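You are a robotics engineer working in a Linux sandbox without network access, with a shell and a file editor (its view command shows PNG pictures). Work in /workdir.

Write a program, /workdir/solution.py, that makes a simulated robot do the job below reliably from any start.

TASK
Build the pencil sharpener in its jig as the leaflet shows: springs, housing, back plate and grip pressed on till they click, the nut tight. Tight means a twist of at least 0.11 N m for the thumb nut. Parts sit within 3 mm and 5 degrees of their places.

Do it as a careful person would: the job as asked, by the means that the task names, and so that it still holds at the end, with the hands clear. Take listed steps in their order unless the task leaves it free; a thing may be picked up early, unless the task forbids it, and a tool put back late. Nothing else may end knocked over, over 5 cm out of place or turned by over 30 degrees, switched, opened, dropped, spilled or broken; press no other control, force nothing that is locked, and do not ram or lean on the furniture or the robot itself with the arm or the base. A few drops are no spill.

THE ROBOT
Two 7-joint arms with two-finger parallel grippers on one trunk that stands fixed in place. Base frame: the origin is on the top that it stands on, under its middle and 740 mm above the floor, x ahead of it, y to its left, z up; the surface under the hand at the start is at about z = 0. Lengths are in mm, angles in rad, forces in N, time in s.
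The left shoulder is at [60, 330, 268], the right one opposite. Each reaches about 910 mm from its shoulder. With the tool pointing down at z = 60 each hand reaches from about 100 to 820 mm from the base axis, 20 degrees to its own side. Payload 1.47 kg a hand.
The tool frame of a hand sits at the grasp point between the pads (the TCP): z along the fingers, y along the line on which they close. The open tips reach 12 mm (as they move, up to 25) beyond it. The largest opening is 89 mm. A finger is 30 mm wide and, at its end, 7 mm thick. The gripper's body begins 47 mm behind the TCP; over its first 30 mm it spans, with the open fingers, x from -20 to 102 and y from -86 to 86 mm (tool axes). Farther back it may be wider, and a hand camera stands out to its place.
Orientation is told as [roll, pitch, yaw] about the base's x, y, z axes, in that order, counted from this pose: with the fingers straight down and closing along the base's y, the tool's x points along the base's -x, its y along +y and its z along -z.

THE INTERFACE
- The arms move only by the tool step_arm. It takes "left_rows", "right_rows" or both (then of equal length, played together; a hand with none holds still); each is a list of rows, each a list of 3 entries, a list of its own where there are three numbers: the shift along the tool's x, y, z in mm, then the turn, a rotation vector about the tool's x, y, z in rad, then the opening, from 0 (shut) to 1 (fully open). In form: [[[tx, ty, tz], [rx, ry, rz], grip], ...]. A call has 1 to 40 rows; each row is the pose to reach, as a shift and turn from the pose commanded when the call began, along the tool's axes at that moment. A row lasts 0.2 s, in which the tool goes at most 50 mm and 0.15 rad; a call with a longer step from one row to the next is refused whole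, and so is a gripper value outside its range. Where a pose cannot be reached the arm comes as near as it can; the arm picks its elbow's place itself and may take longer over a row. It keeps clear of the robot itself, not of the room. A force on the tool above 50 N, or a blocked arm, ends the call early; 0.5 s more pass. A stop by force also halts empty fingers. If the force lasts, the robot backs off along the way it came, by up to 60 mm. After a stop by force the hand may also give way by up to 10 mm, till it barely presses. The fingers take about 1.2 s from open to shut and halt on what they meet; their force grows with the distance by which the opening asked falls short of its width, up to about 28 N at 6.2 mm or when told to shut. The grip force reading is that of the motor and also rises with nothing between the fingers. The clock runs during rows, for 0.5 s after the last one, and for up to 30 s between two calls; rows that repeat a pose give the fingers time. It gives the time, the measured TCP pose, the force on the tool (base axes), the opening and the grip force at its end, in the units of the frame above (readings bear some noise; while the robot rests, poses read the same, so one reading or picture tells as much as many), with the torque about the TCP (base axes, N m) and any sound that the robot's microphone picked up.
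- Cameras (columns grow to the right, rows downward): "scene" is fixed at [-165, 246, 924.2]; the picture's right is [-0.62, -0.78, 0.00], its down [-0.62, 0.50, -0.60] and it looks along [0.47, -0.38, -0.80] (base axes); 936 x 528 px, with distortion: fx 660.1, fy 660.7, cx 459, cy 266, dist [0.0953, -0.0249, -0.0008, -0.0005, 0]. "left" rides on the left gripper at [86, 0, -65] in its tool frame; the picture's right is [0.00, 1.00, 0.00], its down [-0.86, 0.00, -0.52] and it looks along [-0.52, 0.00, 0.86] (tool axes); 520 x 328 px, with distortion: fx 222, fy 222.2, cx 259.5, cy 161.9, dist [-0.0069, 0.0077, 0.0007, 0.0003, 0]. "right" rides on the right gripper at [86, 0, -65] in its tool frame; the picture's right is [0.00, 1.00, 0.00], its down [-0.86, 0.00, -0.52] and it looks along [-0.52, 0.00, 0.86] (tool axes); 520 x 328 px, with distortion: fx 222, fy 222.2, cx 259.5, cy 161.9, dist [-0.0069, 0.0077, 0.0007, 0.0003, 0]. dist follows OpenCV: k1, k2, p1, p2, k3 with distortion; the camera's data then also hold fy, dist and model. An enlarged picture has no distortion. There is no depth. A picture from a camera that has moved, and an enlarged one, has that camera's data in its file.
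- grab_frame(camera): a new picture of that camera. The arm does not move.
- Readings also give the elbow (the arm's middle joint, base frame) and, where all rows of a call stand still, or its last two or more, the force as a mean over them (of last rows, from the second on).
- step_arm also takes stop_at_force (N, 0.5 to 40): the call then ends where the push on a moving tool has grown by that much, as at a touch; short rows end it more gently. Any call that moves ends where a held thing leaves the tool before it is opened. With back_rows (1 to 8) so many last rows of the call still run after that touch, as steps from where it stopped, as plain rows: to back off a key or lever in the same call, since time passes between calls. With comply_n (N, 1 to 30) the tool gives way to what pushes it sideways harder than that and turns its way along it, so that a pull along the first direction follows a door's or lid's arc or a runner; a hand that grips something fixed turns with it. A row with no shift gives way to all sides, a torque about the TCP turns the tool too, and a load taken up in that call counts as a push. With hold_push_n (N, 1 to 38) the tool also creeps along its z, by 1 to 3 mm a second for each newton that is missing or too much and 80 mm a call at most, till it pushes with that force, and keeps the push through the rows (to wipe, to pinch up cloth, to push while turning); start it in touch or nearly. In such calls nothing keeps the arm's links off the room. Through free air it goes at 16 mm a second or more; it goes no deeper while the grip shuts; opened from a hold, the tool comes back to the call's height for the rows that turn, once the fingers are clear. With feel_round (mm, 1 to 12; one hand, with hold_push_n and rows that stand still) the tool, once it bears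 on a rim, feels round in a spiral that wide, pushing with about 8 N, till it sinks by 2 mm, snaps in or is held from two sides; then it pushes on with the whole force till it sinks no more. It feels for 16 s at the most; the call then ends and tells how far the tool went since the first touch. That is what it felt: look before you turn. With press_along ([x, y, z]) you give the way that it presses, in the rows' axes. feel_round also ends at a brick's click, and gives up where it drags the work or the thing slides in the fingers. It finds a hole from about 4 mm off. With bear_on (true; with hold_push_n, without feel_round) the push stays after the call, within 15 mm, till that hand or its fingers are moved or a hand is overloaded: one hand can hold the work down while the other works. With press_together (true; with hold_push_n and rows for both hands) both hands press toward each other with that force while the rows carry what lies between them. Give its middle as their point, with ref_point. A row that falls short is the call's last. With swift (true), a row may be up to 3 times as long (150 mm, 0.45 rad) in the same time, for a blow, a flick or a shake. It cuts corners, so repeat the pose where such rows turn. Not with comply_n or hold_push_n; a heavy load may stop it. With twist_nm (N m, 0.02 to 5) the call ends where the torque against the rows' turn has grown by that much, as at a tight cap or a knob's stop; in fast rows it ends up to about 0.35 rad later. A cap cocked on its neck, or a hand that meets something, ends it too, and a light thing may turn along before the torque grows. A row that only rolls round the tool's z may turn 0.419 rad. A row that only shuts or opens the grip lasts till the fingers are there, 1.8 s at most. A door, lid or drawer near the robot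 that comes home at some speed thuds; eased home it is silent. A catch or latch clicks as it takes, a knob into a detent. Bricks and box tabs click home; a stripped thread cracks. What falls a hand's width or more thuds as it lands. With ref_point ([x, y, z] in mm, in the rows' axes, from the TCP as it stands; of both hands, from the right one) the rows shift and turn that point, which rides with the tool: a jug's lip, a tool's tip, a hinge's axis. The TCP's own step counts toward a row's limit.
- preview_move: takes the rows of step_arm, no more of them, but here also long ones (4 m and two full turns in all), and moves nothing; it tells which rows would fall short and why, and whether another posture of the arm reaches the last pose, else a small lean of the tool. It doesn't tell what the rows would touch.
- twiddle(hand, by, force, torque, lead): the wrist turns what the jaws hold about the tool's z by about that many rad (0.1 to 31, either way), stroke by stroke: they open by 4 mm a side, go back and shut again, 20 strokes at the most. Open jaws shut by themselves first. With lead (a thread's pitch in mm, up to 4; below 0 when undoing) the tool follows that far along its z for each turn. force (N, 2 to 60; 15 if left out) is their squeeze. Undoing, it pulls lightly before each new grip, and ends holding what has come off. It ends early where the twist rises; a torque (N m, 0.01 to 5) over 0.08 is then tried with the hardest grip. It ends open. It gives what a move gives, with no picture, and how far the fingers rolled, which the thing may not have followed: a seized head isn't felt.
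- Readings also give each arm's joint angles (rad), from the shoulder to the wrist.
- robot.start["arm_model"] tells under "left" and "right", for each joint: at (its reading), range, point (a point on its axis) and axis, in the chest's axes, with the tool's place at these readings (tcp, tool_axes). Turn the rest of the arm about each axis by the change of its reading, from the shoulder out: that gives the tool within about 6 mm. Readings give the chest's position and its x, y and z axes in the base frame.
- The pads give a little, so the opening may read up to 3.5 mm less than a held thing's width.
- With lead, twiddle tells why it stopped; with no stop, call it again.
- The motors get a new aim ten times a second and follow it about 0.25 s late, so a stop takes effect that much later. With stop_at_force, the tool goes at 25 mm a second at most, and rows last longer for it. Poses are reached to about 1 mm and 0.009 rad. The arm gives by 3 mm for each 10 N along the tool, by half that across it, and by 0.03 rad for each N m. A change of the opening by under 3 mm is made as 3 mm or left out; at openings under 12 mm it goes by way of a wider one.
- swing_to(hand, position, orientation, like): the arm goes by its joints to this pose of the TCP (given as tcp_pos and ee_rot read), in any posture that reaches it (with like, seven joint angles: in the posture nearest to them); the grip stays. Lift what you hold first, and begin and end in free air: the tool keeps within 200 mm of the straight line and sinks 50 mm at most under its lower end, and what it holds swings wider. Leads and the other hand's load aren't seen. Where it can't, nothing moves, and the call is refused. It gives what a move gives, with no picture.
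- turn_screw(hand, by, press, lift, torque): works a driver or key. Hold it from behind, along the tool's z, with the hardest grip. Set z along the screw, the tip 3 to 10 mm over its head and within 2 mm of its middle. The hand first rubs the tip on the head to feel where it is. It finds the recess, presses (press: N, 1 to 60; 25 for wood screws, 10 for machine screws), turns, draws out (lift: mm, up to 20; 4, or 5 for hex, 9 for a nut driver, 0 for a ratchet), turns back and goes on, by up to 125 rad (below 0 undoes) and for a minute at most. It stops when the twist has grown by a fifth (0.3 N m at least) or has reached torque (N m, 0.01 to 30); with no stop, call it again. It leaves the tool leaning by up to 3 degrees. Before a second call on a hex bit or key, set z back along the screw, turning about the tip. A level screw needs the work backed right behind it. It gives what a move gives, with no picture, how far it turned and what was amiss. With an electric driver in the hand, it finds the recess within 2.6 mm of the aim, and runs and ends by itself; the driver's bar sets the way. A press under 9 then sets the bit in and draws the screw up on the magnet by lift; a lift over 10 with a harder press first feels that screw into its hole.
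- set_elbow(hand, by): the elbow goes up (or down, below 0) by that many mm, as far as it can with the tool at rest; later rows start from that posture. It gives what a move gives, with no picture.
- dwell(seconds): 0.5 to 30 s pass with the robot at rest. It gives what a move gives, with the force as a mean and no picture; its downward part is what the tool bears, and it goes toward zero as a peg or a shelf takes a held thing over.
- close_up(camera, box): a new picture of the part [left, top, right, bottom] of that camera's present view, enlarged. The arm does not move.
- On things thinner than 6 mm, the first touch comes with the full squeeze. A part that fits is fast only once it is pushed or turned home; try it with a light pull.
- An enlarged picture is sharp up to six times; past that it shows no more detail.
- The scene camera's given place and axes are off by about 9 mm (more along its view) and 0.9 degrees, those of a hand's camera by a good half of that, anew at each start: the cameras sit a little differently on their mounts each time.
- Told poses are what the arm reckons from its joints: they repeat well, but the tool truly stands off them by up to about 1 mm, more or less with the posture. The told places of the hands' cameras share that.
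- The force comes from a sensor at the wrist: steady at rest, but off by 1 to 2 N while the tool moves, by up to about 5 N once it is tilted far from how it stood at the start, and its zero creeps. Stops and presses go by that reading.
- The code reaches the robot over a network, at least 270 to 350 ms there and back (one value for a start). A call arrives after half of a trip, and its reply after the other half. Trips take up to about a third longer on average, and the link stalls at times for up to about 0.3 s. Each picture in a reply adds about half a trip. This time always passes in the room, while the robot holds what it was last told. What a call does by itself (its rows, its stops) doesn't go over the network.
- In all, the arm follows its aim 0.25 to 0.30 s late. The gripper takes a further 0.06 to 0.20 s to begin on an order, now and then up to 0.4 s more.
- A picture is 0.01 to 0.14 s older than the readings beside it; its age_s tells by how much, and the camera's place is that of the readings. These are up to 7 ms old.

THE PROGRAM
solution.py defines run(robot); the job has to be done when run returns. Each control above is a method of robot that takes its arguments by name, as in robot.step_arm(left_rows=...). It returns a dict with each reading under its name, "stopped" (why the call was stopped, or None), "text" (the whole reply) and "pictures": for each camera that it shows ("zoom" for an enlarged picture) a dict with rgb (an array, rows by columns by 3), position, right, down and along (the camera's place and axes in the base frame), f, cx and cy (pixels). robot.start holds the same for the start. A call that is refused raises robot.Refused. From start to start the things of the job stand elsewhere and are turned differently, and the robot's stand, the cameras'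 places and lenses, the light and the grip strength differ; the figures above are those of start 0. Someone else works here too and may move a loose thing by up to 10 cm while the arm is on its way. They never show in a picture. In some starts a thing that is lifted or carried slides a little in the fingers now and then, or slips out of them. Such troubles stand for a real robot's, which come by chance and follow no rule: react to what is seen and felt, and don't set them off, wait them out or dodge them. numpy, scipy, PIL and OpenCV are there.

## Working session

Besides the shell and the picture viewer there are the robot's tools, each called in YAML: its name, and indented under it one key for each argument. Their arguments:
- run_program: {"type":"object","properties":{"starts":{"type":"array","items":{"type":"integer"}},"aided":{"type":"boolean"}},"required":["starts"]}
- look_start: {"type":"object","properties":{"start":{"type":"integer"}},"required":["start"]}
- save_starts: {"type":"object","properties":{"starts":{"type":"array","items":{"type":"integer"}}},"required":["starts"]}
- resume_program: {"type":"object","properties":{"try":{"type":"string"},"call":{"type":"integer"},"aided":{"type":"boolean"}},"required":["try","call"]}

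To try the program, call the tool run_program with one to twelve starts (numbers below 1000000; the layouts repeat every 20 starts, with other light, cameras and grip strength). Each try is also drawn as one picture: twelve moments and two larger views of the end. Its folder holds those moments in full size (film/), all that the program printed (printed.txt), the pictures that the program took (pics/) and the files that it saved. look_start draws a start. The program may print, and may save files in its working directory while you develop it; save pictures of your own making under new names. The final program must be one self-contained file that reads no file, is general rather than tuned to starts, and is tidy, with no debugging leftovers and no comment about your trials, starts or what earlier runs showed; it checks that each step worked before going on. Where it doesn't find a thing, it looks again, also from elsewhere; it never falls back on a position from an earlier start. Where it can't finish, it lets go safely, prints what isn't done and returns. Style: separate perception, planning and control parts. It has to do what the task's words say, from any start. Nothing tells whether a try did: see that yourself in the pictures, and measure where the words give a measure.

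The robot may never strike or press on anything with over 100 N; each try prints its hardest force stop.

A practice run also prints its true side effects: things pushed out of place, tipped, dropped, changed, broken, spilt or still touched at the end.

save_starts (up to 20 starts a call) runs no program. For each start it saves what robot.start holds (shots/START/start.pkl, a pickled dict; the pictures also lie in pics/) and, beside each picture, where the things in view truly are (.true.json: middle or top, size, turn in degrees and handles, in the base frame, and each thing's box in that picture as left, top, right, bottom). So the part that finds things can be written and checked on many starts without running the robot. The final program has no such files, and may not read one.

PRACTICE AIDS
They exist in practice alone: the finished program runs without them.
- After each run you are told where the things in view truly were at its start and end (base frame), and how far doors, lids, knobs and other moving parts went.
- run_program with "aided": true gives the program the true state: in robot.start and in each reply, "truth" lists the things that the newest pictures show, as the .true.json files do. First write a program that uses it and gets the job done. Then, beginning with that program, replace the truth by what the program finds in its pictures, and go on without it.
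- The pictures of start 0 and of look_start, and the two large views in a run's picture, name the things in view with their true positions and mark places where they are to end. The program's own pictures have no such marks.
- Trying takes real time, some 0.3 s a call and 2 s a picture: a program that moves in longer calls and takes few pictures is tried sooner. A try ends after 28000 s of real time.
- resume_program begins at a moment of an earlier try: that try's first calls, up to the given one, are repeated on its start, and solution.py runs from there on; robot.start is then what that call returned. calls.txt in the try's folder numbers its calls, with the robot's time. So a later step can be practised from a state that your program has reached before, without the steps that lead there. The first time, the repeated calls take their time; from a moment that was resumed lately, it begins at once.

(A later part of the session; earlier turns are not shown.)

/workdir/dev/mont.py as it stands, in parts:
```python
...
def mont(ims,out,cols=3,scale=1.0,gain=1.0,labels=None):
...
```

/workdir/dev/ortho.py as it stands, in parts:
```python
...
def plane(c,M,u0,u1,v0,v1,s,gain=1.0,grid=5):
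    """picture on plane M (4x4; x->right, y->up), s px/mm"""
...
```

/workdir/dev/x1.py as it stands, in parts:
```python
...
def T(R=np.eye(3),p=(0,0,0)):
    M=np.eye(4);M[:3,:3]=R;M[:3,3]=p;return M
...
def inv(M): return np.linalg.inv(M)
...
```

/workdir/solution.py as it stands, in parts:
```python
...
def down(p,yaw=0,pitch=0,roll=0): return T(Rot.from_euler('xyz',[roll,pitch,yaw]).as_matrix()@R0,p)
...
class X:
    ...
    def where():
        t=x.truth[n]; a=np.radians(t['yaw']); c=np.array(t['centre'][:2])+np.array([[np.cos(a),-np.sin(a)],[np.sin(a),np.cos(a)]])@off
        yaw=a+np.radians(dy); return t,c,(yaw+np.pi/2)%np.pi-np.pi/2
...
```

View /workdir/pics/m.png

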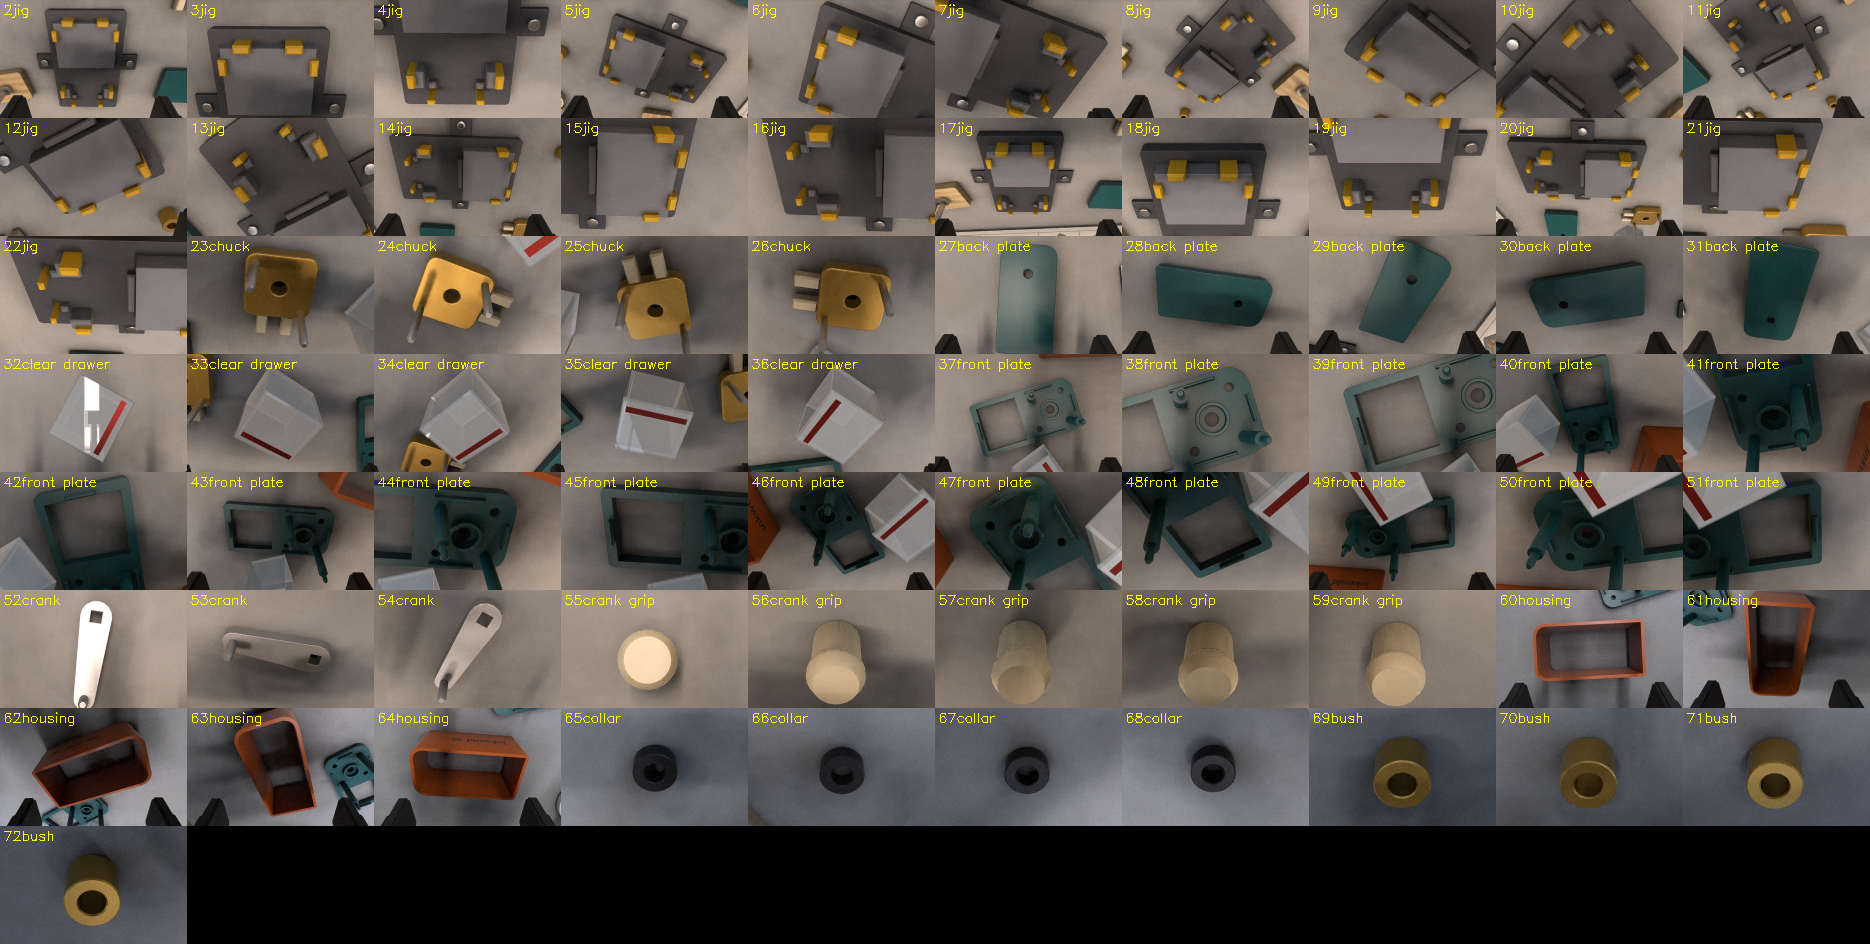

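```bash
cd /workdir
python3 - <<'EOF'
import pickle,sys,cv2,numpy as np
from scipy.spatial.transform import Rotation as Rot
sys.path.insert(0,'dev')
from ortho import *
for run in ['011_start8','005_start10','004_start0']:
  L=pickle.load(open(f'runs/{run}/a.pkl','rb'))
  for h in ['left','right']:
    E=[]
    for p in L:
        if p['hand']!=h: continue
        C=np.eye(4); C[:3,:3]=np.array([p['right'],p['down'],p['along']]).T; C[:3,3]=p['position']
        M=np.linalg.inv(p['tool'])@C; E.append(np.r_[M[:3,3],Rot.from_matrix(M[:3,:3]@np.array([[0,-.8561,-.5168],[1,0,0],[0,-.5168,.8561]]).T).as_rotvec()*1000])
    if E: E=np.array(E); print(run,h,E.mean(0).round(2),E.std(0).round(2))
L=pickle.load(open(f'runs/011_start8/a.pkl','rb'))
def M(x,y,z,a):
    m=np.eye(4); m[:3,:3]=Rot.from_euler('z',a,degrees=True).as_matrix(); m[:3,3]=x,y,z; return m
a=plane(L[38],M(211,184,8,-73)@M(0,0,0,90),-10,62,-36,36,9,1.2)
b=plane(L[39],M(211,184,8,-73)@M(0,0,0,90),-64,8,-36,36,9,1.2)
c=plane(L[23],M(169,-10,12,-91)@M(0,0,0,90),-38,34,-36,36,9,1.2)
d=plane(L[2],M(262,-113,8,0),-85,85,-70,70,5,1.5)
e=plane(L[14],M(262,-113,8,0),-85,85,-70,70,5,1.5)
A=np.hstack([b,a,c]); o=np.zeros((A.shape[0]+700,A.shape[1],3),np.uint8); o[:A.shape[0]]=A; o[A.shape[0]:,:1700]=np.hstack([d,e])
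cv2.imwrite('pics/m.png',o)
EOF
```

```text
011_start8 left [ 8.624e+01  1.400e-01 -6.411e+01  8.000e-02 -1.200e-01 -2.000e-01] [0.39 0.31 0.14 0.56 0.57 0.5 ]
011_start8 right [ 8.632e+01  1.600e-01 -6.445e+01  8.000e-02 -6.200e-01 -5.000e-02] [1.11 1.14 0.29 0.61 0.84 0.54]
005_start10 right [ 86.2    0.4  -64.62  -0.17  -0.29  -0.47] [1.11 0.86 0.13 0.92 0.95 0.6 ]
004_start0 left [ 8.606e+01 -7.000e-02 -6.433e+01  2.400e-01  2.200e-01 -1.460e+00] [0.25 0.23 0.24 1.02 1.49 1.54]
```

View /workdir/pics/m.png

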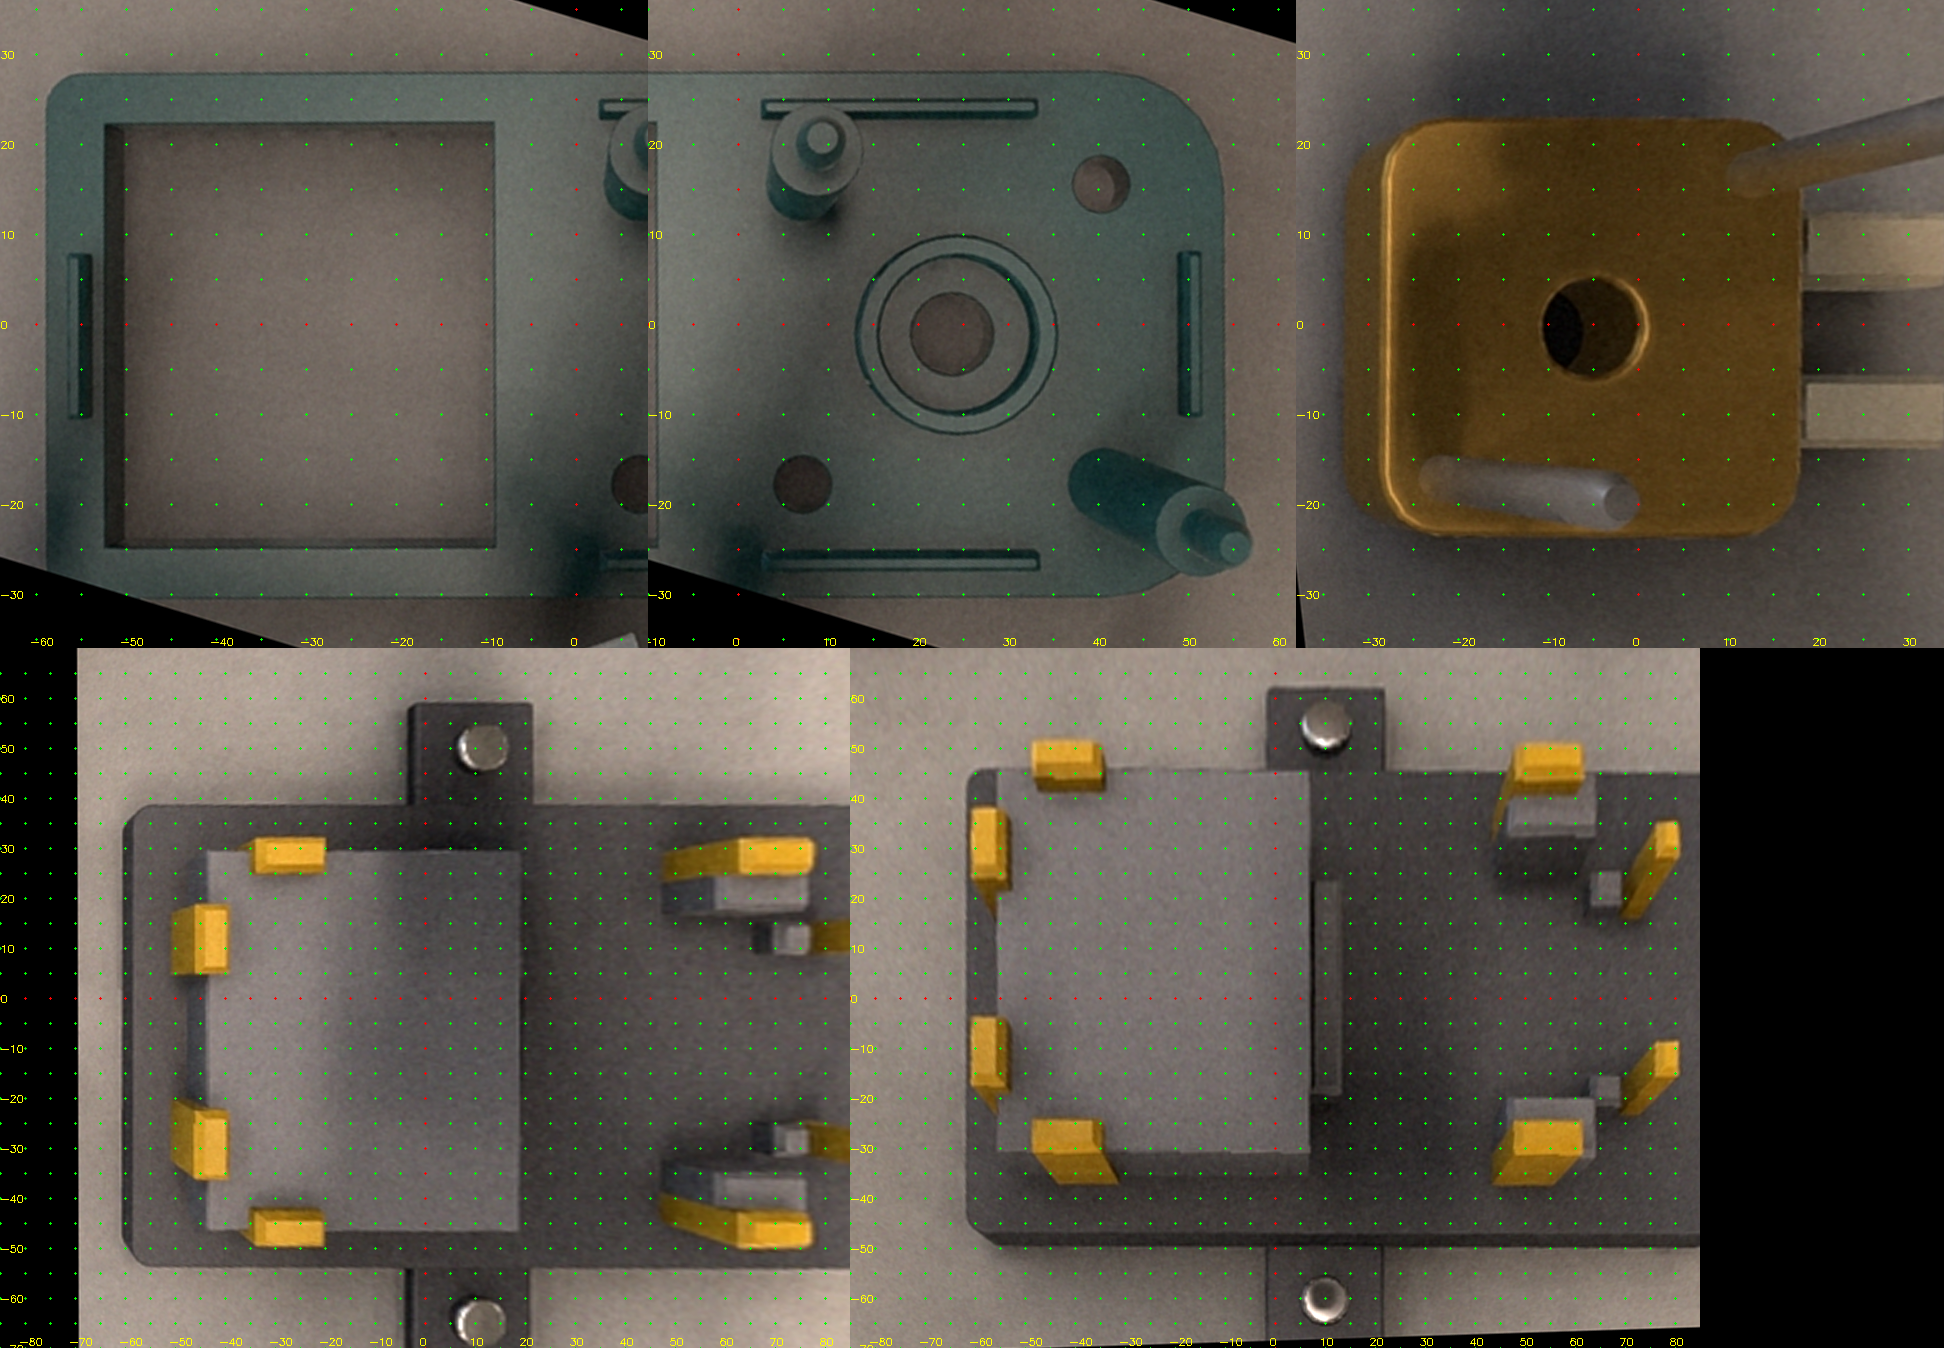

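```bash
cd /workdir; python3 - <<'EOF'
import pickle,sys,cv2,numpy as np
from scipy.spatial.transform import Rotation as Rot
np.set_printoptions(suppress=True,linewidth=150)
for run in ['011_start8','005_start10']:
  L=pickle.load(open(f'runs/{run}/a.pkl','rb'))
  for h in ['left','right']:
    A=[];b=[];Q=[]
    for p in L:
        if p['hand']!=h: continue
        Rc=np.array([p['right'],p['down'],p['along']]).T@np.array([[0,-.8561,-.5168],[1,0,0],[0,-.5168,.8561]]).T
        A.append(np.c_[Rc,np.eye(3)]); b.append(p['position']-p['tool'][:3,3]); Q.append(p)
    if not A: continue
    A=np.vstack(A); b=np.concatenate(b); x=np.linalg.lstsq(np.vstack([A,.01*np.eye(6)[5:]]),np.r_[b,0],rcond=None)[0]
    r=(b-A@x).reshape(-1,3); print(run,h,x.round(2),r.std(0).round(2))
    if run[:3]=='011' and h=='right':
        for p,e in list(zip(Q,r))[::5]: print(p['name'],p['tool'][:3,3],(e+x[3:]).round(2))
EOF
```

```text
011_start8 left [ 86.24   0.05 -64.26  -0.46  -0.04  -0.13] [0.17 0.15 0.14]
011_start8 right [ 86.27  -0.02 -64.7    0.22   1.57  -0.07] [0.19 0.15 0.16]
wide [ 299.9 -520.2  419.9] [ 0.22  1.73 -0.14]
jig [ 258.3 -103.4  109.9] [0.29 1.43 0.05]
jig [ 271.3 -118.4  110.1] [ 0.24  1.53 -0.06]
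jig [ 262.4 -123.5  109.8] [ 0.39  1.57 -0.03]
jig [ 263.7 -170.1  120.4] [ 0.42  1.35 -0.22]
chuck [169.2 -10.1  89.9] [ 0.18  1.42 -0.34]
back plate [308.7  49.3  69.9] [ 0.39  1.21 -0.14]
clear drawer [172.1  77.6  99.8] [0.04 1.48 0.08]
front plate [207.9 183.7  95.2] [ 0.09  1.49 -0.43]
front plate [214.4 183.5  94.6] [-0.19  1.66 -0.23]
front plate [211.2 180.3  94.8] [ 0.22  1.75 -0.11]
crank grip [ 344.5 -497.1   59.4] [ 0.11  1.73 -0.06]
005_start10 right [ 86.27   0.04 -62.94   0.35   1.43   1.71] [0.15 0.3  0.14]
```

```bash
mkdir -p /workdir/src; cd /workdir
cat > src/00_head.py <<'EOF'
"""Builds the pencil sharpener in its jig, step by step as the leaflet shows.

Sections: geometry, part models, perception, planning, control, the job.
Lengths are in mm, angles in rad, forces in N.  Poses are 4x4 matrices.
"""
from dataclasses import dataclass, field

import cv2
import numpy as np
from scipy.spatial.transform import Rotation

# =============================================================================
# Geometry
# =============================================================================

TOOL_DOWN = np.diag([-1.0, 1.0, -1.0])


def rigid(rotation=np.eye(3), position=(0, 0, 0)):
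    pose = np.eye(4)
    pose[:3, :3], pose[:3, 3] = rotation, position
    return pose


def flat(x=0.0, y=0.0, z=0.0, yaw=0.0):
    """Pose of an upright thing."""
    c, s = np.cos(yaw), np.sin(yaw)
    return rigid([[c, -s, 0], [s, c, 0], [0, 0, 1]], (x, y, z))


def pointing_down(x, y, z, yaw):
    """Pose of a tool whose fingers point straight down; its camera looks towards the yaw."""
    return flat(x, y, z, yaw) @ rigid(TOOL_DOWN)


def inverse(pose):
    return rigid(pose[:3, :3].T, -pose[:3, :3].T @ pose[:3, 3])


def apply(pose, points):
    return np.asarray(points, float) @ pose[:3, :3].T + pose[:3, 3]


def from_vector(vector):
    """Pose from a shift and a rotation vector."""
    return rigid(Rotation.from_rotvec(vector[3:]).as_matrix(), vector[:3])


def to_vector(pose):
    return np.r_[pose[:3, 3], Rotation.from_matrix(pose[:3, :3]).as_rotvec()]


def shifted(pose, dx=0.0, dy=0.0, dz=0.0):
    return flat(dx, dy, dz) @ pose


def yaw_of(pose):
    return float(np.arctan2(pose[1, 0], pose[0, 0]))


def heading_of(tool):
    """The yaw of a tool that points down."""
    return float(np.arctan2(-tool[1, 0], -tool[0, 0]))


def tilt_of(pose):
    return float(np.arccos(min(1.0, abs(pose[2, 2]))))


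def wrap(angle, period=2 * np.pi):
    return (angle + period / 2) % period - period / 2


def unit(vectors):
    return vectors / np.maximum(np.linalg.norm(vectors, axis=-1, keepdims=True), 1e-9)


def cross2(a, b):
    return a[..., 0] * b[..., 1] - a[..., 1] * b[..., 0]


EOF
cat > src/10_shape.py <<'EOF'
# =============================================================================
# Part models
# =============================================================================

@dataclass
class Prism:
    """An upright solid between two heights; its first loop is the outline, the others are holes."""
    loops: list
    low: float
    high: float
    colour: str = ""
    clear: bool = False

    def __post_init__(self):
        self.starts = np.vstack(self.loops)
        self.runs = np.vstack([np.roll(loop, -1, 0) - loop for loop in self.loops])
        self.corner_min, self.corner_max = self.starts.min(0), self.starts.max(0)

    def covers(self, xy):
        rise = xy[:, None, 1] - self.starts[:, 1]
        spans = (rise >= 0) != (rise - self.runs[:, 1] >= 0)
        left = cross2(self.runs, xy[:, None] - self.starts) * self.runs[:, 1] > 0
        return (spans & left).sum(1) % 2 == 1

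    def blocks(self, points, eye):
        """Which of the sight lines from the points to the eye pass through this solid."""
        rays = eye - points
        slope = np.where(np.abs(rays[:, 2]) < 1e-6, 1e-6, rays[:, 2])
        t = np.sort(np.c_[self.low - points[:, 2], self.high - points[:, 2]] / slope[:, None], axis=1).clip(0, 1)
        a, b = points[:, :2] + t[:, :1] * rays[:, :2], points[:, :2] + t[:, 1:] * rays[:, :2]
        near = np.flatnonzero((t[:, 1] > t[:, 0]) & (np.maximum(a, b) > self.corner_min).all(1)
                              & (np.minimum(a, b) < self.corner_max).all(1))
        hit = np.zeros(len(points), bool)
        if len(near):
            a, step = a[near], (b - a)[near, None]
            gap = self.starts - a[:, None]
            det = cross2(step, self.runs) + 1e-12
            s, u = cross2(gap, self.runs) / det, cross2(gap, step) / det
            hit[near] = ((s > 0) & (s < 1) & (u >= 0) & (u < 1)).any(1) | self.covers(a)
        return hit


class Shape:
    """A rigid thing: solids that hide and collide, and points on the edges that a camera can see.

    An edge point has a tangent and an outward direction.  With a radius it lies inside a rounded
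    edge or on a cylinder's axis, and what is seen is the silhouette at that distance from it.
    """

    def __init__(self, spacing=1.0):
        self.spacing = spacing
        self.prisms = []
        self.rows = []
        self._edges = None

    @property
    def edges(self):
        if self._edges is None:
            table = np.vstack(self.rows)
            self._edges = table[:, :3], table[:, 3:6], table[:, 6:9], table[:, 9], table[:, 10]
        return self._edges

    def count(self, length, least=2):
        return max(least, int(round(length / self.spacing)))

    def add(self, points, tangents, outward, radius=0.0, weight=1.0):
        n = len(points)
        self.rows.append(np.c_[points, np.broadcast_to(tangents, (n, 3)), np.broadcast_to(outward, (n, 3)),
                               np.full(n, radius), np.full(n, weight)])
        self._edges = None

    def line(self, a, b, outward, radius=0.0, weight=1.0):
        a, b = np.array(a, float), np.array(b, float)
        n = self.count(np.linalg.norm(b - a))
        self.add(a + np.outer((np.arange(n) + 0.5) / n, b - a), unit(b - a), outward, radius, weight)

    def arc(self, x, y, z, r, start=0.0, sweep=2 * np.pi, side=1, radius=0.0, weight=1.0):
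        n = self.count(r * sweep, int(sweep * 4))
        angle = start + sweep * (np.arange(n) + 0.5) / n
        c, s, zero = np.cos(angle), np.sin(angle), np.zeros(n)
        self.add(np.c_[x + r * c, y + r * s, zero + z], np.c_[-s, c, zero], np.c_[side * c, side * s, zero + 0.5],
                 radius, weight)

    def flanks(self, x, y, r, low, high, weight=1.0):
        """The two silhouettes of an upright cylinder."""
        for a, b in ((low, high), (high, low)):
            self.line((x, y, a), (x, y, b), (0, 0, 0), r, weight)

    def rim(self, x0, x1, y0, y1, z, corners=(0, 0), side=1, radius=0.0, weight=1.0):
        """A level rectangle; corners are the radii at its low-x and high-x ends."""
        back, front = corners
        self.line((x0 + back, y0, z), (x1 - front, y0, z), (0, -side, 0.5), radius, weight)
        self.line((x0 + back, y1, z), (x1 - front, y1, z), (0, side, 0.5), radius, weight)
        self.line((x0, y0 + back, z), (x0, y1 - back, z), (-side, 0, 0.5), radius, weight)
        self.line((x1, y0 + front, z), (x1, y1 - front, z), (side, 0, 0.5), radius, weight)
        for x, y, r, start in corner_arcs(x0, x1, y0, y1, corners):
            if r > 1:
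                self.arc(x, y, z, r, start, np.pi / 2, side, radius, weight)

    def uprights(self, x0, x1, y0, y1, low, high, corners=(0, 0), weight=1.0):
        for x, y, r, start in corner_arcs(x0, x1, y0, y1, corners):
            if r > 0:
                self.flanks(x, y, r, low, high, weight)
            else:
                middle = start + np.pi / 4
                self.line((x, y, low), (x, y, high), (np.cos(middle), np.sin(middle), 0), 0, weight)

    def solid(self, outline, low, high, colour, holes=(), clear=False):
        self.prisms.append(Prism([outline, *holes], low, high, colour, clear))

    def box(self, x0, x1, y0, y1, low, high, colour, corners=(0, 0), holes=(), bevel=0.0, weight=1.0, foot=0.5):
        """A block; its top edges may be rounded by the bevel, and its foot line counts less."""
        y0, y1 = sorted((y0, y1))
        self.solid(rectangle(x0, x1, y0, y1, corners), low, high - 0.6 * bevel, colour, holes)
        inner = tuple(max(0.0, r - bevel) for r in corners)
        self.rim(x0 + bevel, x1 - bevel, y0 + bevel, y1 - bevel, high - bevel, inner, 1, bevel, weight)
        if foot:
            self.rim(x0, x1, y0, y1, low, corners, weight=weight * foot)
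        self.uprights(x0, x1, y0, y1, low, high - bevel, corners, weight)

    def cylinder(self, x, y, r, low, high, colour, bore=0.0, bevel=0.0, weight=1.0, foot=0.5):
        self.solid(circle(x, y, r), low, high - 0.6 * bevel, colour, [circle(x, y, bore)] if bore else ())
        self.flanks(x, y, r, low, high - bevel, weight)
        self.arc(x, y, high - bevel, r - bevel, radius=bevel, weight=weight)
        if foot:
            self.arc(x, y, low, r, weight=weight * foot)
        if bore:
            self.arc(x, y, high, bore, side=-1, weight=weight)

    def pin(self, x, y, r, low, high, colour, tip, taper=2.0, weight=1.0):
        """A rod whose end tapers to the tip radius."""
        self.solid(circle(x, y, r), low, high - taper, colour)
        self.solid(circle(x, y, tip), high - taper, high, colour)
        self.flanks(x, y, r, low + 1, high - taper, weight)
        self.arc(x, y, high, tip, weight=weight)


def corner_arcs(x0, x1, y0, y1, corners):
    back, front = corners
    return [(x1 - front, y1 - front, front, 0.0), (x0 + back, y1 - back, back, np.pi / 2),
            (x0 + back, y0 + back, back, np.pi), (x1 - front, y0 + front, front, 1.5 * np.pi)]


def rectangle(x0, x1, y0, y1, corners=(0, 0)):
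    return np.array([(x + r * np.cos(start + a), y + r * np.sin(start + a))
                     for x, y, r, start in corner_arcs(x0, x1, y0, y1, corners)
                     for a in np.linspace(0, np.pi / 2, 7 if r > 0 else 1)])


def circle(x, y, r):
    angle = np.linspace(0, 2 * np.pi, 16 if r < 6 else 32, endpoint=False)
    return np.c_[x + r * np.cos(angle), y + r * np.sin(angle)]


EOF
cat > src/20_view.py <<'EOF'
# =============================================================================
# Perception
# =============================================================================

class View:
    """An undistorted picture and the pose of its camera (x right, y down, z along the view)."""

    def __init__(self, picture, pose):
        self.rgb = picture["rgb"]
        self.focal = picture["f"]
        self.centre = np.array([picture["cx"], picture["cy"]])
        self.size = np.array(self.rgb.shape[1::-1])
        self.pose = pose
        self._slopes = {}

    def project(self, points):
        local = (points - self.pose[:3, 3]) @ self.pose[:3, :3]
        return self.centre + self.focal * local[..., :2] / np.maximum(local[..., 2:], 1.0)

    def rays(self, pixels):
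        pixels = (np.asarray(pixels, float) - self.centre) / self.focal
        return np.concatenate([pixels, np.ones_like(pixels[..., :1])], -1) @ self.pose[:3, :3].T

    def onto_plane(self, pixels, z):
        rays = self.rays(pixels)
        return self.pose[:3, 3] + rays * (z - self.pose[2, 3]) / np.minimum(rays[..., 2:], -1e-3)

    def contains(self, pixels, margin=3):
        return ((pixels > margin) & (pixels < self.size - 1 - margin)).all(-1)

    def slopes(self, blur):
        """Gradients of the logarithm of brightness and of two colour ratios, by column and by row."""
        if blur not in self._slopes:
            r, g, b = cv2.split(np.log(cv2.GaussianBlur(self.rgb.astype(np.float32), (0, 0), blur) + 25.0))
            picture = cv2.merge([(r + g + b) / 3, r - g, (r + g) / 2 - b])
            self._slopes[blur] = [cv2.Scharr(picture, -1, dx, 1 - dx, scale=blur / 32) for dx in (1, 0)]
        return self._slopes[blur]

    def edge_strength(self, pixels, normals, offsets, blur):
        """How much each place along each normal looks like an edge that runs across the normal (0 to 1)."""
        tangents = normals[:, ::-1] * [-1, 1]
        across = along = 0.0
        for slide in (-1.5 * blur, 0.0, 1.5 * blur):
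            at = ((pixels + slide * tangents)[:, None] + offsets[:, None] * normals[:, None]).astype(np.float32)
            gx, gy = (cv2.remap(g, at[..., 0], at[..., 1], cv2.INTER_LINEAR) for g in self.slopes(blur))
            across = across + gx * normals[:, None, :1] + gy * normals[:, None, 1:]
            along = along + gx * tangents[:, None, :1] + gy * tangents[:, None, 1:]
        size = np.linalg.norm(across, axis=2) / 3
        return size, np.maximum(0.0, size - 0.8 * np.linalg.norm(along, axis=2) / 3)


def hidden(points, eye, bodies):
    """Which points the bodies, as (shape, pose), hide from the eye."""
    result = np.zeros(len(points), bool)
    for shape, pose in bodies:
        back = inverse(pose)
        local, local_eye = apply(back, points), apply(back, eye)
        for prism in shape.prisms:
            if not prism.clear:
                result |= prism.blocks(local, local_eye)
    return result


def contour(shape, pose, eye):
    """The shape's edge points as seen from the eye: places, tangents and outward directions."""
    points, tangents, outward, radius, _ = shape.edges
    points, tangents, outward = apply(pose, points), tangents @ pose[:3, :3].T, outward @ pose[:3, :3].T
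    sight = unit(points - eye)
    side = unit(np.cross(tangents, sight))
    facing = (side * outward).sum(1)
    side[facing < -1e-6] *= -1
    rounded = radius > 0
    flank = rounded & (np.abs(outward).sum(1) < 1e-6)
    outward = np.where(flank[:, None], side, outward)
    on_silhouette = flank | ((outward * sight).sum(1) > -0.35)
    side = np.where(on_silhouette[:, None], side, unit(outward + 0.5 * pose[:3, 2]))
    return points + radius[:, None] * side, tangents, outward


class EdgeTrace:
    """The visible edge points of a shape in one view, with the picture's edges along their normals."""

    def __init__(self, view, shape, pose, others, reach, blur=1.0):
        eye = view.pose[:3, 3]
        points, tangents, outward = contour(shape, pose, eye)
        pixels = view.project(points)
        index = np.flatnonzero(view.contains(pixels))
        index = index[~hidden(points[index] + 0.25 * outward[index], eye, [(shape, pose)])]
        if others:
            free = points[index] + 0.25 * outward[index] + 0.8 * unit(eye - points[index])
            index = index[~hidden(free, eye, others)]
        self.view, self.index = view, index
        self.points, self.pixels = points[index], pixels[index]
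        run = view.project(self.points + 0.01 * tangents[index]) - self.pixels
        self.normals = unit(run)[:, ::-1] * [1, -1]
        self.scale = view.focal / np.linalg.norm(pose[:3, 3] - eye)
        self.weights = shape.edges[4][index] * np.minimum(1.0, np.linalg.norm(run, axis=1) / 0.01 / self.scale + 0.1)
        steps = int(np.ceil(max(4.0, reach * self.scale) / (0.6 * blur)))
        self.offsets = np.arange(-steps, steps + 1) * 0.6 * blur
        if len(index):
            size, strength = view.edge_strength(self.pixels, self.normals, self.offsets, blur)
            self._find_peaks(size, strength)

    def _find_peaks(self, size, strength):
        before, here, after = size[:, :-2], size[:, 1:-1], size[:, 2:]
        peak = (here > before) & (here >= after)
        quality = strength[:, 1:-1] ** 2
        quality = np.where(peak, quality / (quality + 0.025 ** 2), 0.0)
        bend = np.minimum(before - 2 * here + after, -1e-9)
        place = self.offsets[1:-1] + np.clip(0.5 * (before - after) / bend, -1, 1) * (self.offsets[1] - self.offsets[0])
        best = np.argsort(-quality, axis=1)[:, :max(4, len(self.offsets) // 8)]
        self.peaks, self.quality = np.take_along_axis(place, best, 1), np.take_along_axis(quality, best, 1)

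    def displacement(self, points):
        return ((self.view.project(points) - self.pixels) * self.normals).sum(-1)

    def match(self, shift, width):
        """For edge points shifted along their normals: how far off the picture's edge is, and how sure that is."""
        miss = self.peaks - shift[:, None]
        share = self.quality * np.exp(-0.5 * (miss / width) ** 2)
        total = share.sum(1)
        return (share * miss).sum(1) / (total + 1e-9), total / (total + 0.25), share.max(1)


EOF
cat > dev/models_par.py <<'EOF'
def jig(p):
    s=Shape(1.2)
    s.box(p['x0'],p['x1'],-p['w'],p['w'],0,p['t'],'dark',corners=(p['rc'],p['rc']),foot=.5)
    s.box(p['b0'],p['b1'],-p['bw'],p['bw'],p['t'],p['h'],'grey')
    s.box(p['b1'],p['l1'],-p['lw'],p['lw'],p['t'],p['lh'],'grey')
    def post(x0,x1,y0,y1,low):
        y0,y1=sorted((y0,y1)); c=p['c']
        s.solid(rectangle(x0,x1,y0,y1),low,p['ph']-p['cz'],'yellow'); s.solid(rectangle(x0+c,x1-c,y0+c,y1-c),p['ph']-p['cz'],p['ph'],'yellow')
        s.uprights(x0,x1,y0,y1,low,p['ph']-p['cz']); s.rim(x0,x1,y0,y1,p['ph']-p['cz']); s.rim(x0+c,x1-c,y0+c,y1-c,p['ph']); s.rim(x0,x1,y0,y1,low)
    for k in (1,-1):
        s.box(-26-p['ew'],-26+p['ew'],k*p['w'],k*p['el'],0,p['et'],'dark')
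        post(p['s0'],p['s1'],k*p['yi'],k*p['yo'],p['t']); post(p['f0'],p['f1'],k*p['yi'],k*p['yo'],p['t'])
        post(-52-p['e1'],-52-p['e0'],k*p['ey0'],k*p['ey1'],p['t']); post(p['e0'],p['e1'],k*p['ty0'],k*p['ty1'],p['t'])
        s.box(p['g0'],p['g1'],k*p['gy0'],k*p['gy1'],p['t'],p['h'],'grey'); s.box(p['k0'],p['k1'],k*p['ky0'],k*p['ky1'],p['t'],p['kh'],'grey')
    return s
jig.p=dict(x0=-95,x1=55,w=46,t=8,rc=5,b0=-86,b1=-27,bw=35,h=20,l1=-23.3,lw=20,lh=14,c=1,cz=1.5,ph=26,ew=11,el=66,et=3,s0=-80,s1=-68,f0=11,f1=23,yi=29.3,yo=34.3,e0=30.3,e1=34.3,ey0=12,ey1=24,ty0=16,ty1=22,g0=10,g1=24,gy0=23.3,gy1=34,k0=23.3,k1=28,ky0=16,ky1=21,kh=14)
def front(p):
    s=Shape(1.0)
    s.box(p['x0'],p['x1'],-p['w'],p['w'],0,p['t'],'teal',corners=(p['r0'],p['r1']),bevel=.5,holes=[rectangle(p['w0'],p['w1'],-p['ww'],p['ww']),circle(0,0,p['rc'])]+[circle(k*p['hx'],k*p['hy'],p['hr']) for k in(1,-1)])
    for z in (0,p['t']):
        s.rim(p['w0'],p['w1'],-p['ww'],p['ww'],z,side=-1); s.arc(0,0,z,p['rc'],side=-1)
        for k in (1,-1): s.arc(k*p['hx'],k*p['hy'],z,p['hr'],side=-1)
    s.cylinder(0,0,p['bo'],p['t'],p['bh'],'teal',bore=p['bi'])
    for k in (1,-1):
        s.cylinder(k*p['px'],-k*p['py'],p['pr'],p['t'],p['pz'],'teal'); s.pin(k*p['px'],-k*p['py'],p['qr'],p['pz'],p['qz'],'teal',p['qt'])
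        s.box(p['l0'],p['l1'],k*p['li'],k*p['lo'],p['t'],p['lz'],'teal',bevel=.6,weight=.4)
    s.box(p['li']+1,p['lo']+1,-9,9,p['t'],p['lz'],'teal',bevel=.6,weight=.4); s.box(-53-p['lo'],-53-p['li'],-9,9,p['t'],p['lz'],'teal',bevel=.6,weight=.4)
    return s
front.p=dict(x0=-82,x1=30,w=29,t=8,r0=4,r1=14,w0=-75.7,w1=-32.7,ww=23.5,rc=4.5,hx=16.5,hy=16.5,hr=3.1,bo=11,bi=8.5,bh=12,px=16.5,py=16.5,pr=4.2,pz=48,qr=2,qz=58,qt=1.2,l0=-21,l1=9,li=24.1,lo=26.1,lz=12)
def chuck(p):
    s=Shape(1.0)
    s.box(-p['a'],p['a'],-p['w'],p['w'],0,p['t'],'brass',corners=(p['r'],p['r']),bevel=p['b'],holes=[circle(0,0,p['h'])])
    s.arc(0,0,p['t']-.5,p['h'],side=-1)
    for k in (1,-1):
        s.pin(k*p['x'],k*p['y'],p['pr'],p['t'],p['pz'],'steel',p['pt']); s.box(p['a'],p['tx'],k*p['t0'],k*p['t1'],0,p['tz'],'cream',bevel=1,weight=.5)
    return s
chuck.p=dict(a=23,w=23,t=12,r=8,b=1,h=5.5,x=16.5,y=16.5,pr=2.5,pz=46,pt=1.5,tx=40,t0=5,t1=13,tz=10.5)
def back(p):
    s=Shape(1.2)
    s.box(p['x0'],p['x1'],-p['w'],p['w'],p['z0'],p['t'],'teal',corners=(p['r0'],p['r1']),bevel=p['b'],holes=[circle(0,0,p['h'])]); s.arc(0,0,p['t'],p['h'],side=-1)
    return s
back.p=dict(x0=-82,x1=30,w=29,z0=3,t=11,r0=4,r1=14,b=.6,h=4.5)
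def housing(p):
    s=Shape(1.5); t=p['t']
    s.box(-82,p['x1'],-p['w'],p['w'],0,p['h'],'red',corners=(p['r0'],p['r1']),holes=[rectangle(-82+t,p['x1']-t,-p['w']+t,p['w']-t,(p['i0'],p['i1']))])
    for z in (0,p['h']): s.rim(-82+t,p['x1']-t,-p['w']+t,p['w']-t,z,(p['i0'],p['i1']),side=-1)
    return s
housing.p=dict(x1=30,w=29,h=52,r0=4,r1=14,t=2.5,i0=1.5,i1=11.5)
def drawer(p):
    s=Shape(1.0)
    s.box(-p['a'],p['a'],-p['w'],p['w'],0,p['h'],'clear'); s.rim(p['s0'],p['s1'],-p['sw'],p['sw'],p['h']+.1,weight=2)
    return s
drawer.p=dict(a=21,w=23,h=54,s0=13,s1=17,sw=18)
def bush(p):
    s=Shape(.5); s.cylinder(0,0,p['r'],0,p['h'],'brass',bore=p['b'],bevel=.4); return s
bush.p=dict(r=8,h=14,b=4.2)
def collar(p):
    s=Shape(.5); s.cylinder(0,0,p['r'],0,p['h'],'black',bore=p['b'],bevel=.4); return s
collar.p=dict(r=9,h=8,b=4.6)
def crank(p):
    s=Shape(.6); L,a,b,t=p['L'],p['a'],p['b'],p['t']; al=np.arcsin((a-b)/L)
    u=np.linspace(-np.pi/2-al,np.pi/2+al,14); v=np.linspace(np.pi/2+al,1.5*np.pi-al,12); q=p['q']
    s.solid(np.r_[np.c_[a*np.cos(u),a*np.sin(u)],np.c_[-L+b*np.cos(v),b*np.sin(v)]],0,t,'steel',[rectangle(-q,q,-q,q)])
    for z in (0,t):
        s.arc(0,0,z,a,u[0],u[-1]-u[0]); s.arc(-L,0,z,b,v[0],v[-1]-v[0])
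        for k in(1,-1): s.line((-a*np.sin(al),k*a*np.cos(al),z),(-L-b*np.sin(al),k*b*np.cos(al),z),(0,k,.5))
    s.rim(-q,q,-q,q,t,side=-1); s.pin(-L,0,p['pr'],t,p['pz'],'steel',p['pt']); s.flanks(0,0,a,0,t); s.flanks(-L,0,b,0,t)
    return s
crank.p=dict(L=45,a=9,b=7,t=8,q=3.1,pr=2.4,pz=24,pt=1.5)
EOF
cat > dev/ba.py <<'EOF'
import pickle,sys
for f in ['00_head','10_shape','20_view']: exec(open(f'/workdir/src/{f}.py').read())
exec(open('/workdir/dev/models_par.py').read())
sys.path.insert(0,'/workdir/dev'); from mont import mont
np.set_printoptions(suppress=True,linewidth=170,precision=3)
TAPE={'mode':'rec','v':[],'i':0}; _c=Shape.count
def count(self,l,least=2):
    if TAPE['mode']=='rec': n=_c(self,l,least); TAPE['v'].append(n); return n
    TAPE['i']+=1; return TAPE['v'][TAPE['i']-1]
Shape.count=count
def build(fn,p,rec=False):
    TAPE['mode']='rec' if rec else 'play'; TAPE['i']=0
    if rec: TAPE['v']=[]
    return fn(p)
def told(p): return rigid(Rotation.from_matrix(np.array([p['right'],p['down'],p['along']]).T).as_matrix(),p['position'])
def overlay(v,tr,gain=1.4):
    im=cv2.resize(np.clip(v.rgb[:,:,::-1]*gain,0,255).astype(np.uint8),None,fx=2,fy=2,interpolation=cv2.INTER_CUBIC)
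    q=tr.match(np.zeros(len(tr.index)),1.)[2] if len(tr.index) else []
    for (x,y),k in zip(tr.pixels*2+.5,q): cv2.circle(im,(int(x*8),int(y*8)),7,(0,255,0) if k>.3 else (0,0,255),-1,cv2.LINE_AA,3)
    return im
def ba(fn,pics,pose,X=np.zeros(6),freeX=False,sig=1.,stages=(4,3,2,1.2,.7,.4,.25,.2),fixed=(),groups=None,csig=.25,dimfrom=2):
    p=dict(fn.p); keys=[k for k in p if k not in fixed]; p0=np.array([p[k] for k in keys],float); nd=len(keys)
    groups=groups or [tuple(np.round(q['tool'][:3].ravel(),2)) for q in pics]; gs=sorted(set(groups)); gi=[gs.index(g) for g in groups]
    th=np.r_[p0,np.zeros(6),X,np.zeros(6*len(gs))]; th0=th.copy()
    views=[View(q,told(q)) for q in pics]; C0=[v.pose.copy() for v in views]
    def state(th,i): return pose@from_vector(th[nd:nd+6]),C0[i]@from_vector(th[nd+6:nd+12])@from_vector(th[nd+12+6*gi[i]:nd+18+6*gi[i]])
    for si,w in enumerate(stages):
        sd=np.r_[np.full(nd,sig if si>=dimfrom else 1e-4),20,20,1 if not freeX else .01,1e-4,1e-4,.5,([5]*3+[.01]*3) if freeX else [1e-4]*6,([csig]*3+[.001]*3)*len(gs)]
        for rep in range(2):
            sh=build(fn,{**p,**dict(zip(keys,th[:nd]))},True)
            shs=[build(fn,{**p,**dict(zip(keys,th[:nd]+.01*np.eye(nd)[j]))}) for j in range(nd)]
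            TR=[];JJ=[]
            for i,v in enumerate(views):
                B,v.pose=state(th,i); tr=EdgeTrace(v,sh,B,[],2.5*w,1. if w<1.5 else 2.); TR.append(tr); J=np.zeros((len(tr.index),len(th)))
                for j in range(nd): J[:,j]=tr.displacement(contour(shs[j],B,v.pose[:3,3])[0][tr.index])/.01
                loc=apply(inverse(B),tr.points); keep=v.pose
                for j in list(range(nd,nd+12))+list(range(nd+12+6*gi[i],nd+18+6*gi[i])):
                    t2=th.copy(); t2[j]+=1e-4; B2,v.pose=state(t2,i); J[:,j]=tr.displacement(apply(B2,loc))/1e-4
                v.pose=keep; J[np.abs(J[:,:nd]).max(1)>10*tr.scale]=0; JJ.append(J)
            d=np.zeros(len(th))
            for it in range(8):
                H=np.diag(1/sd**2); g=(th0-th-d)/sd**2
                for tr,J in zip(TR,JJ):
                    if not len(J): continue
                    wd=max(.8,w*tr.scale); r,c,_=tr.match(J@d,wd); W=c*tr.weights/(wd**2*3); H+=J.T@(J*W[:,None]); g+=J.T@(W*r)
                d+=np.linalg.solve(H,g)
            th=th+d
    cov=np.sqrt(np.diag(np.linalg.inv(H)))
    print(fn.__name__,' '.join(f'{k}={v:.2f}'+('?' if c>.15 else '') for k,v,c in zip(keys,th,cov)))
    print(' pose',to_vector(state(th,0)[0]),'X',th[nd+6:nd+12],'cam rms',th[nd+12:].reshape(-1,6).std(0),'score',np.mean([np.average(t.match(np.zeros(len(t.index)),1.)[2],weights=t.weights) for t in TR if len(t.index)]).round(2))
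    return th[nd+6:nd+12],[overlay(v,t) for v,t in zip(views,TR)]
EOF
cat > dev/t1.py <<'EOF'
exec(open('/workdir/dev/ba.py').read())
L=pickle.load(open('runs/011_start8/a.pkl','rb'))
X,ims=ba(jig,L[2:23],flat(262+36,-113-4,0,0),freeX=True,sig=2,stages=(4,3,2,1.5,1,.7,.5,.3,.2,.2))
np.save('dev/X8r.npy',X)
mont([ims[i] for i in (1,2,11,19)],'pics/m.png',2,.9)
EOF
time python3 dev/t1.py
```

```text
jig x0=-95.96? x1=53.91? w=44.91? t=9.42 rc=3.93 b0=-85.54? b1=-29.62 bw=34.03? h=22.34 l1=-23.50 lw=20.02 lh=13.74 c=-0.15 cz=0.16 ph=25.82? ew=11.85 el=66.83? et=3.14 s0=-77.96? s1=-66.00? f0=6.13? f1=17.97? yi=29.66? yo=35.60? e0=30.67? e1=36.57? ey0=12.01 ey1=23.96 ty0=16.19 ty1=21.86 g0=6.11? g1=21.55? gy0=24.27? gy1=35.43? k0=23.57? k1=29.78? ky0=15.98 ky1=22.02 kh=14.04
 pose [ 296.057 -118.615    0.       0.      -0.      -0.002] X [ 2.932 -2.708  1.871  0.005 -0.006 -0.002] cam rms [0.106 0.129 0.115 0.001 0.    0.   ] score 0.7
real	0m28.147s
user	0m31.861s
sys	0m0.488s
```

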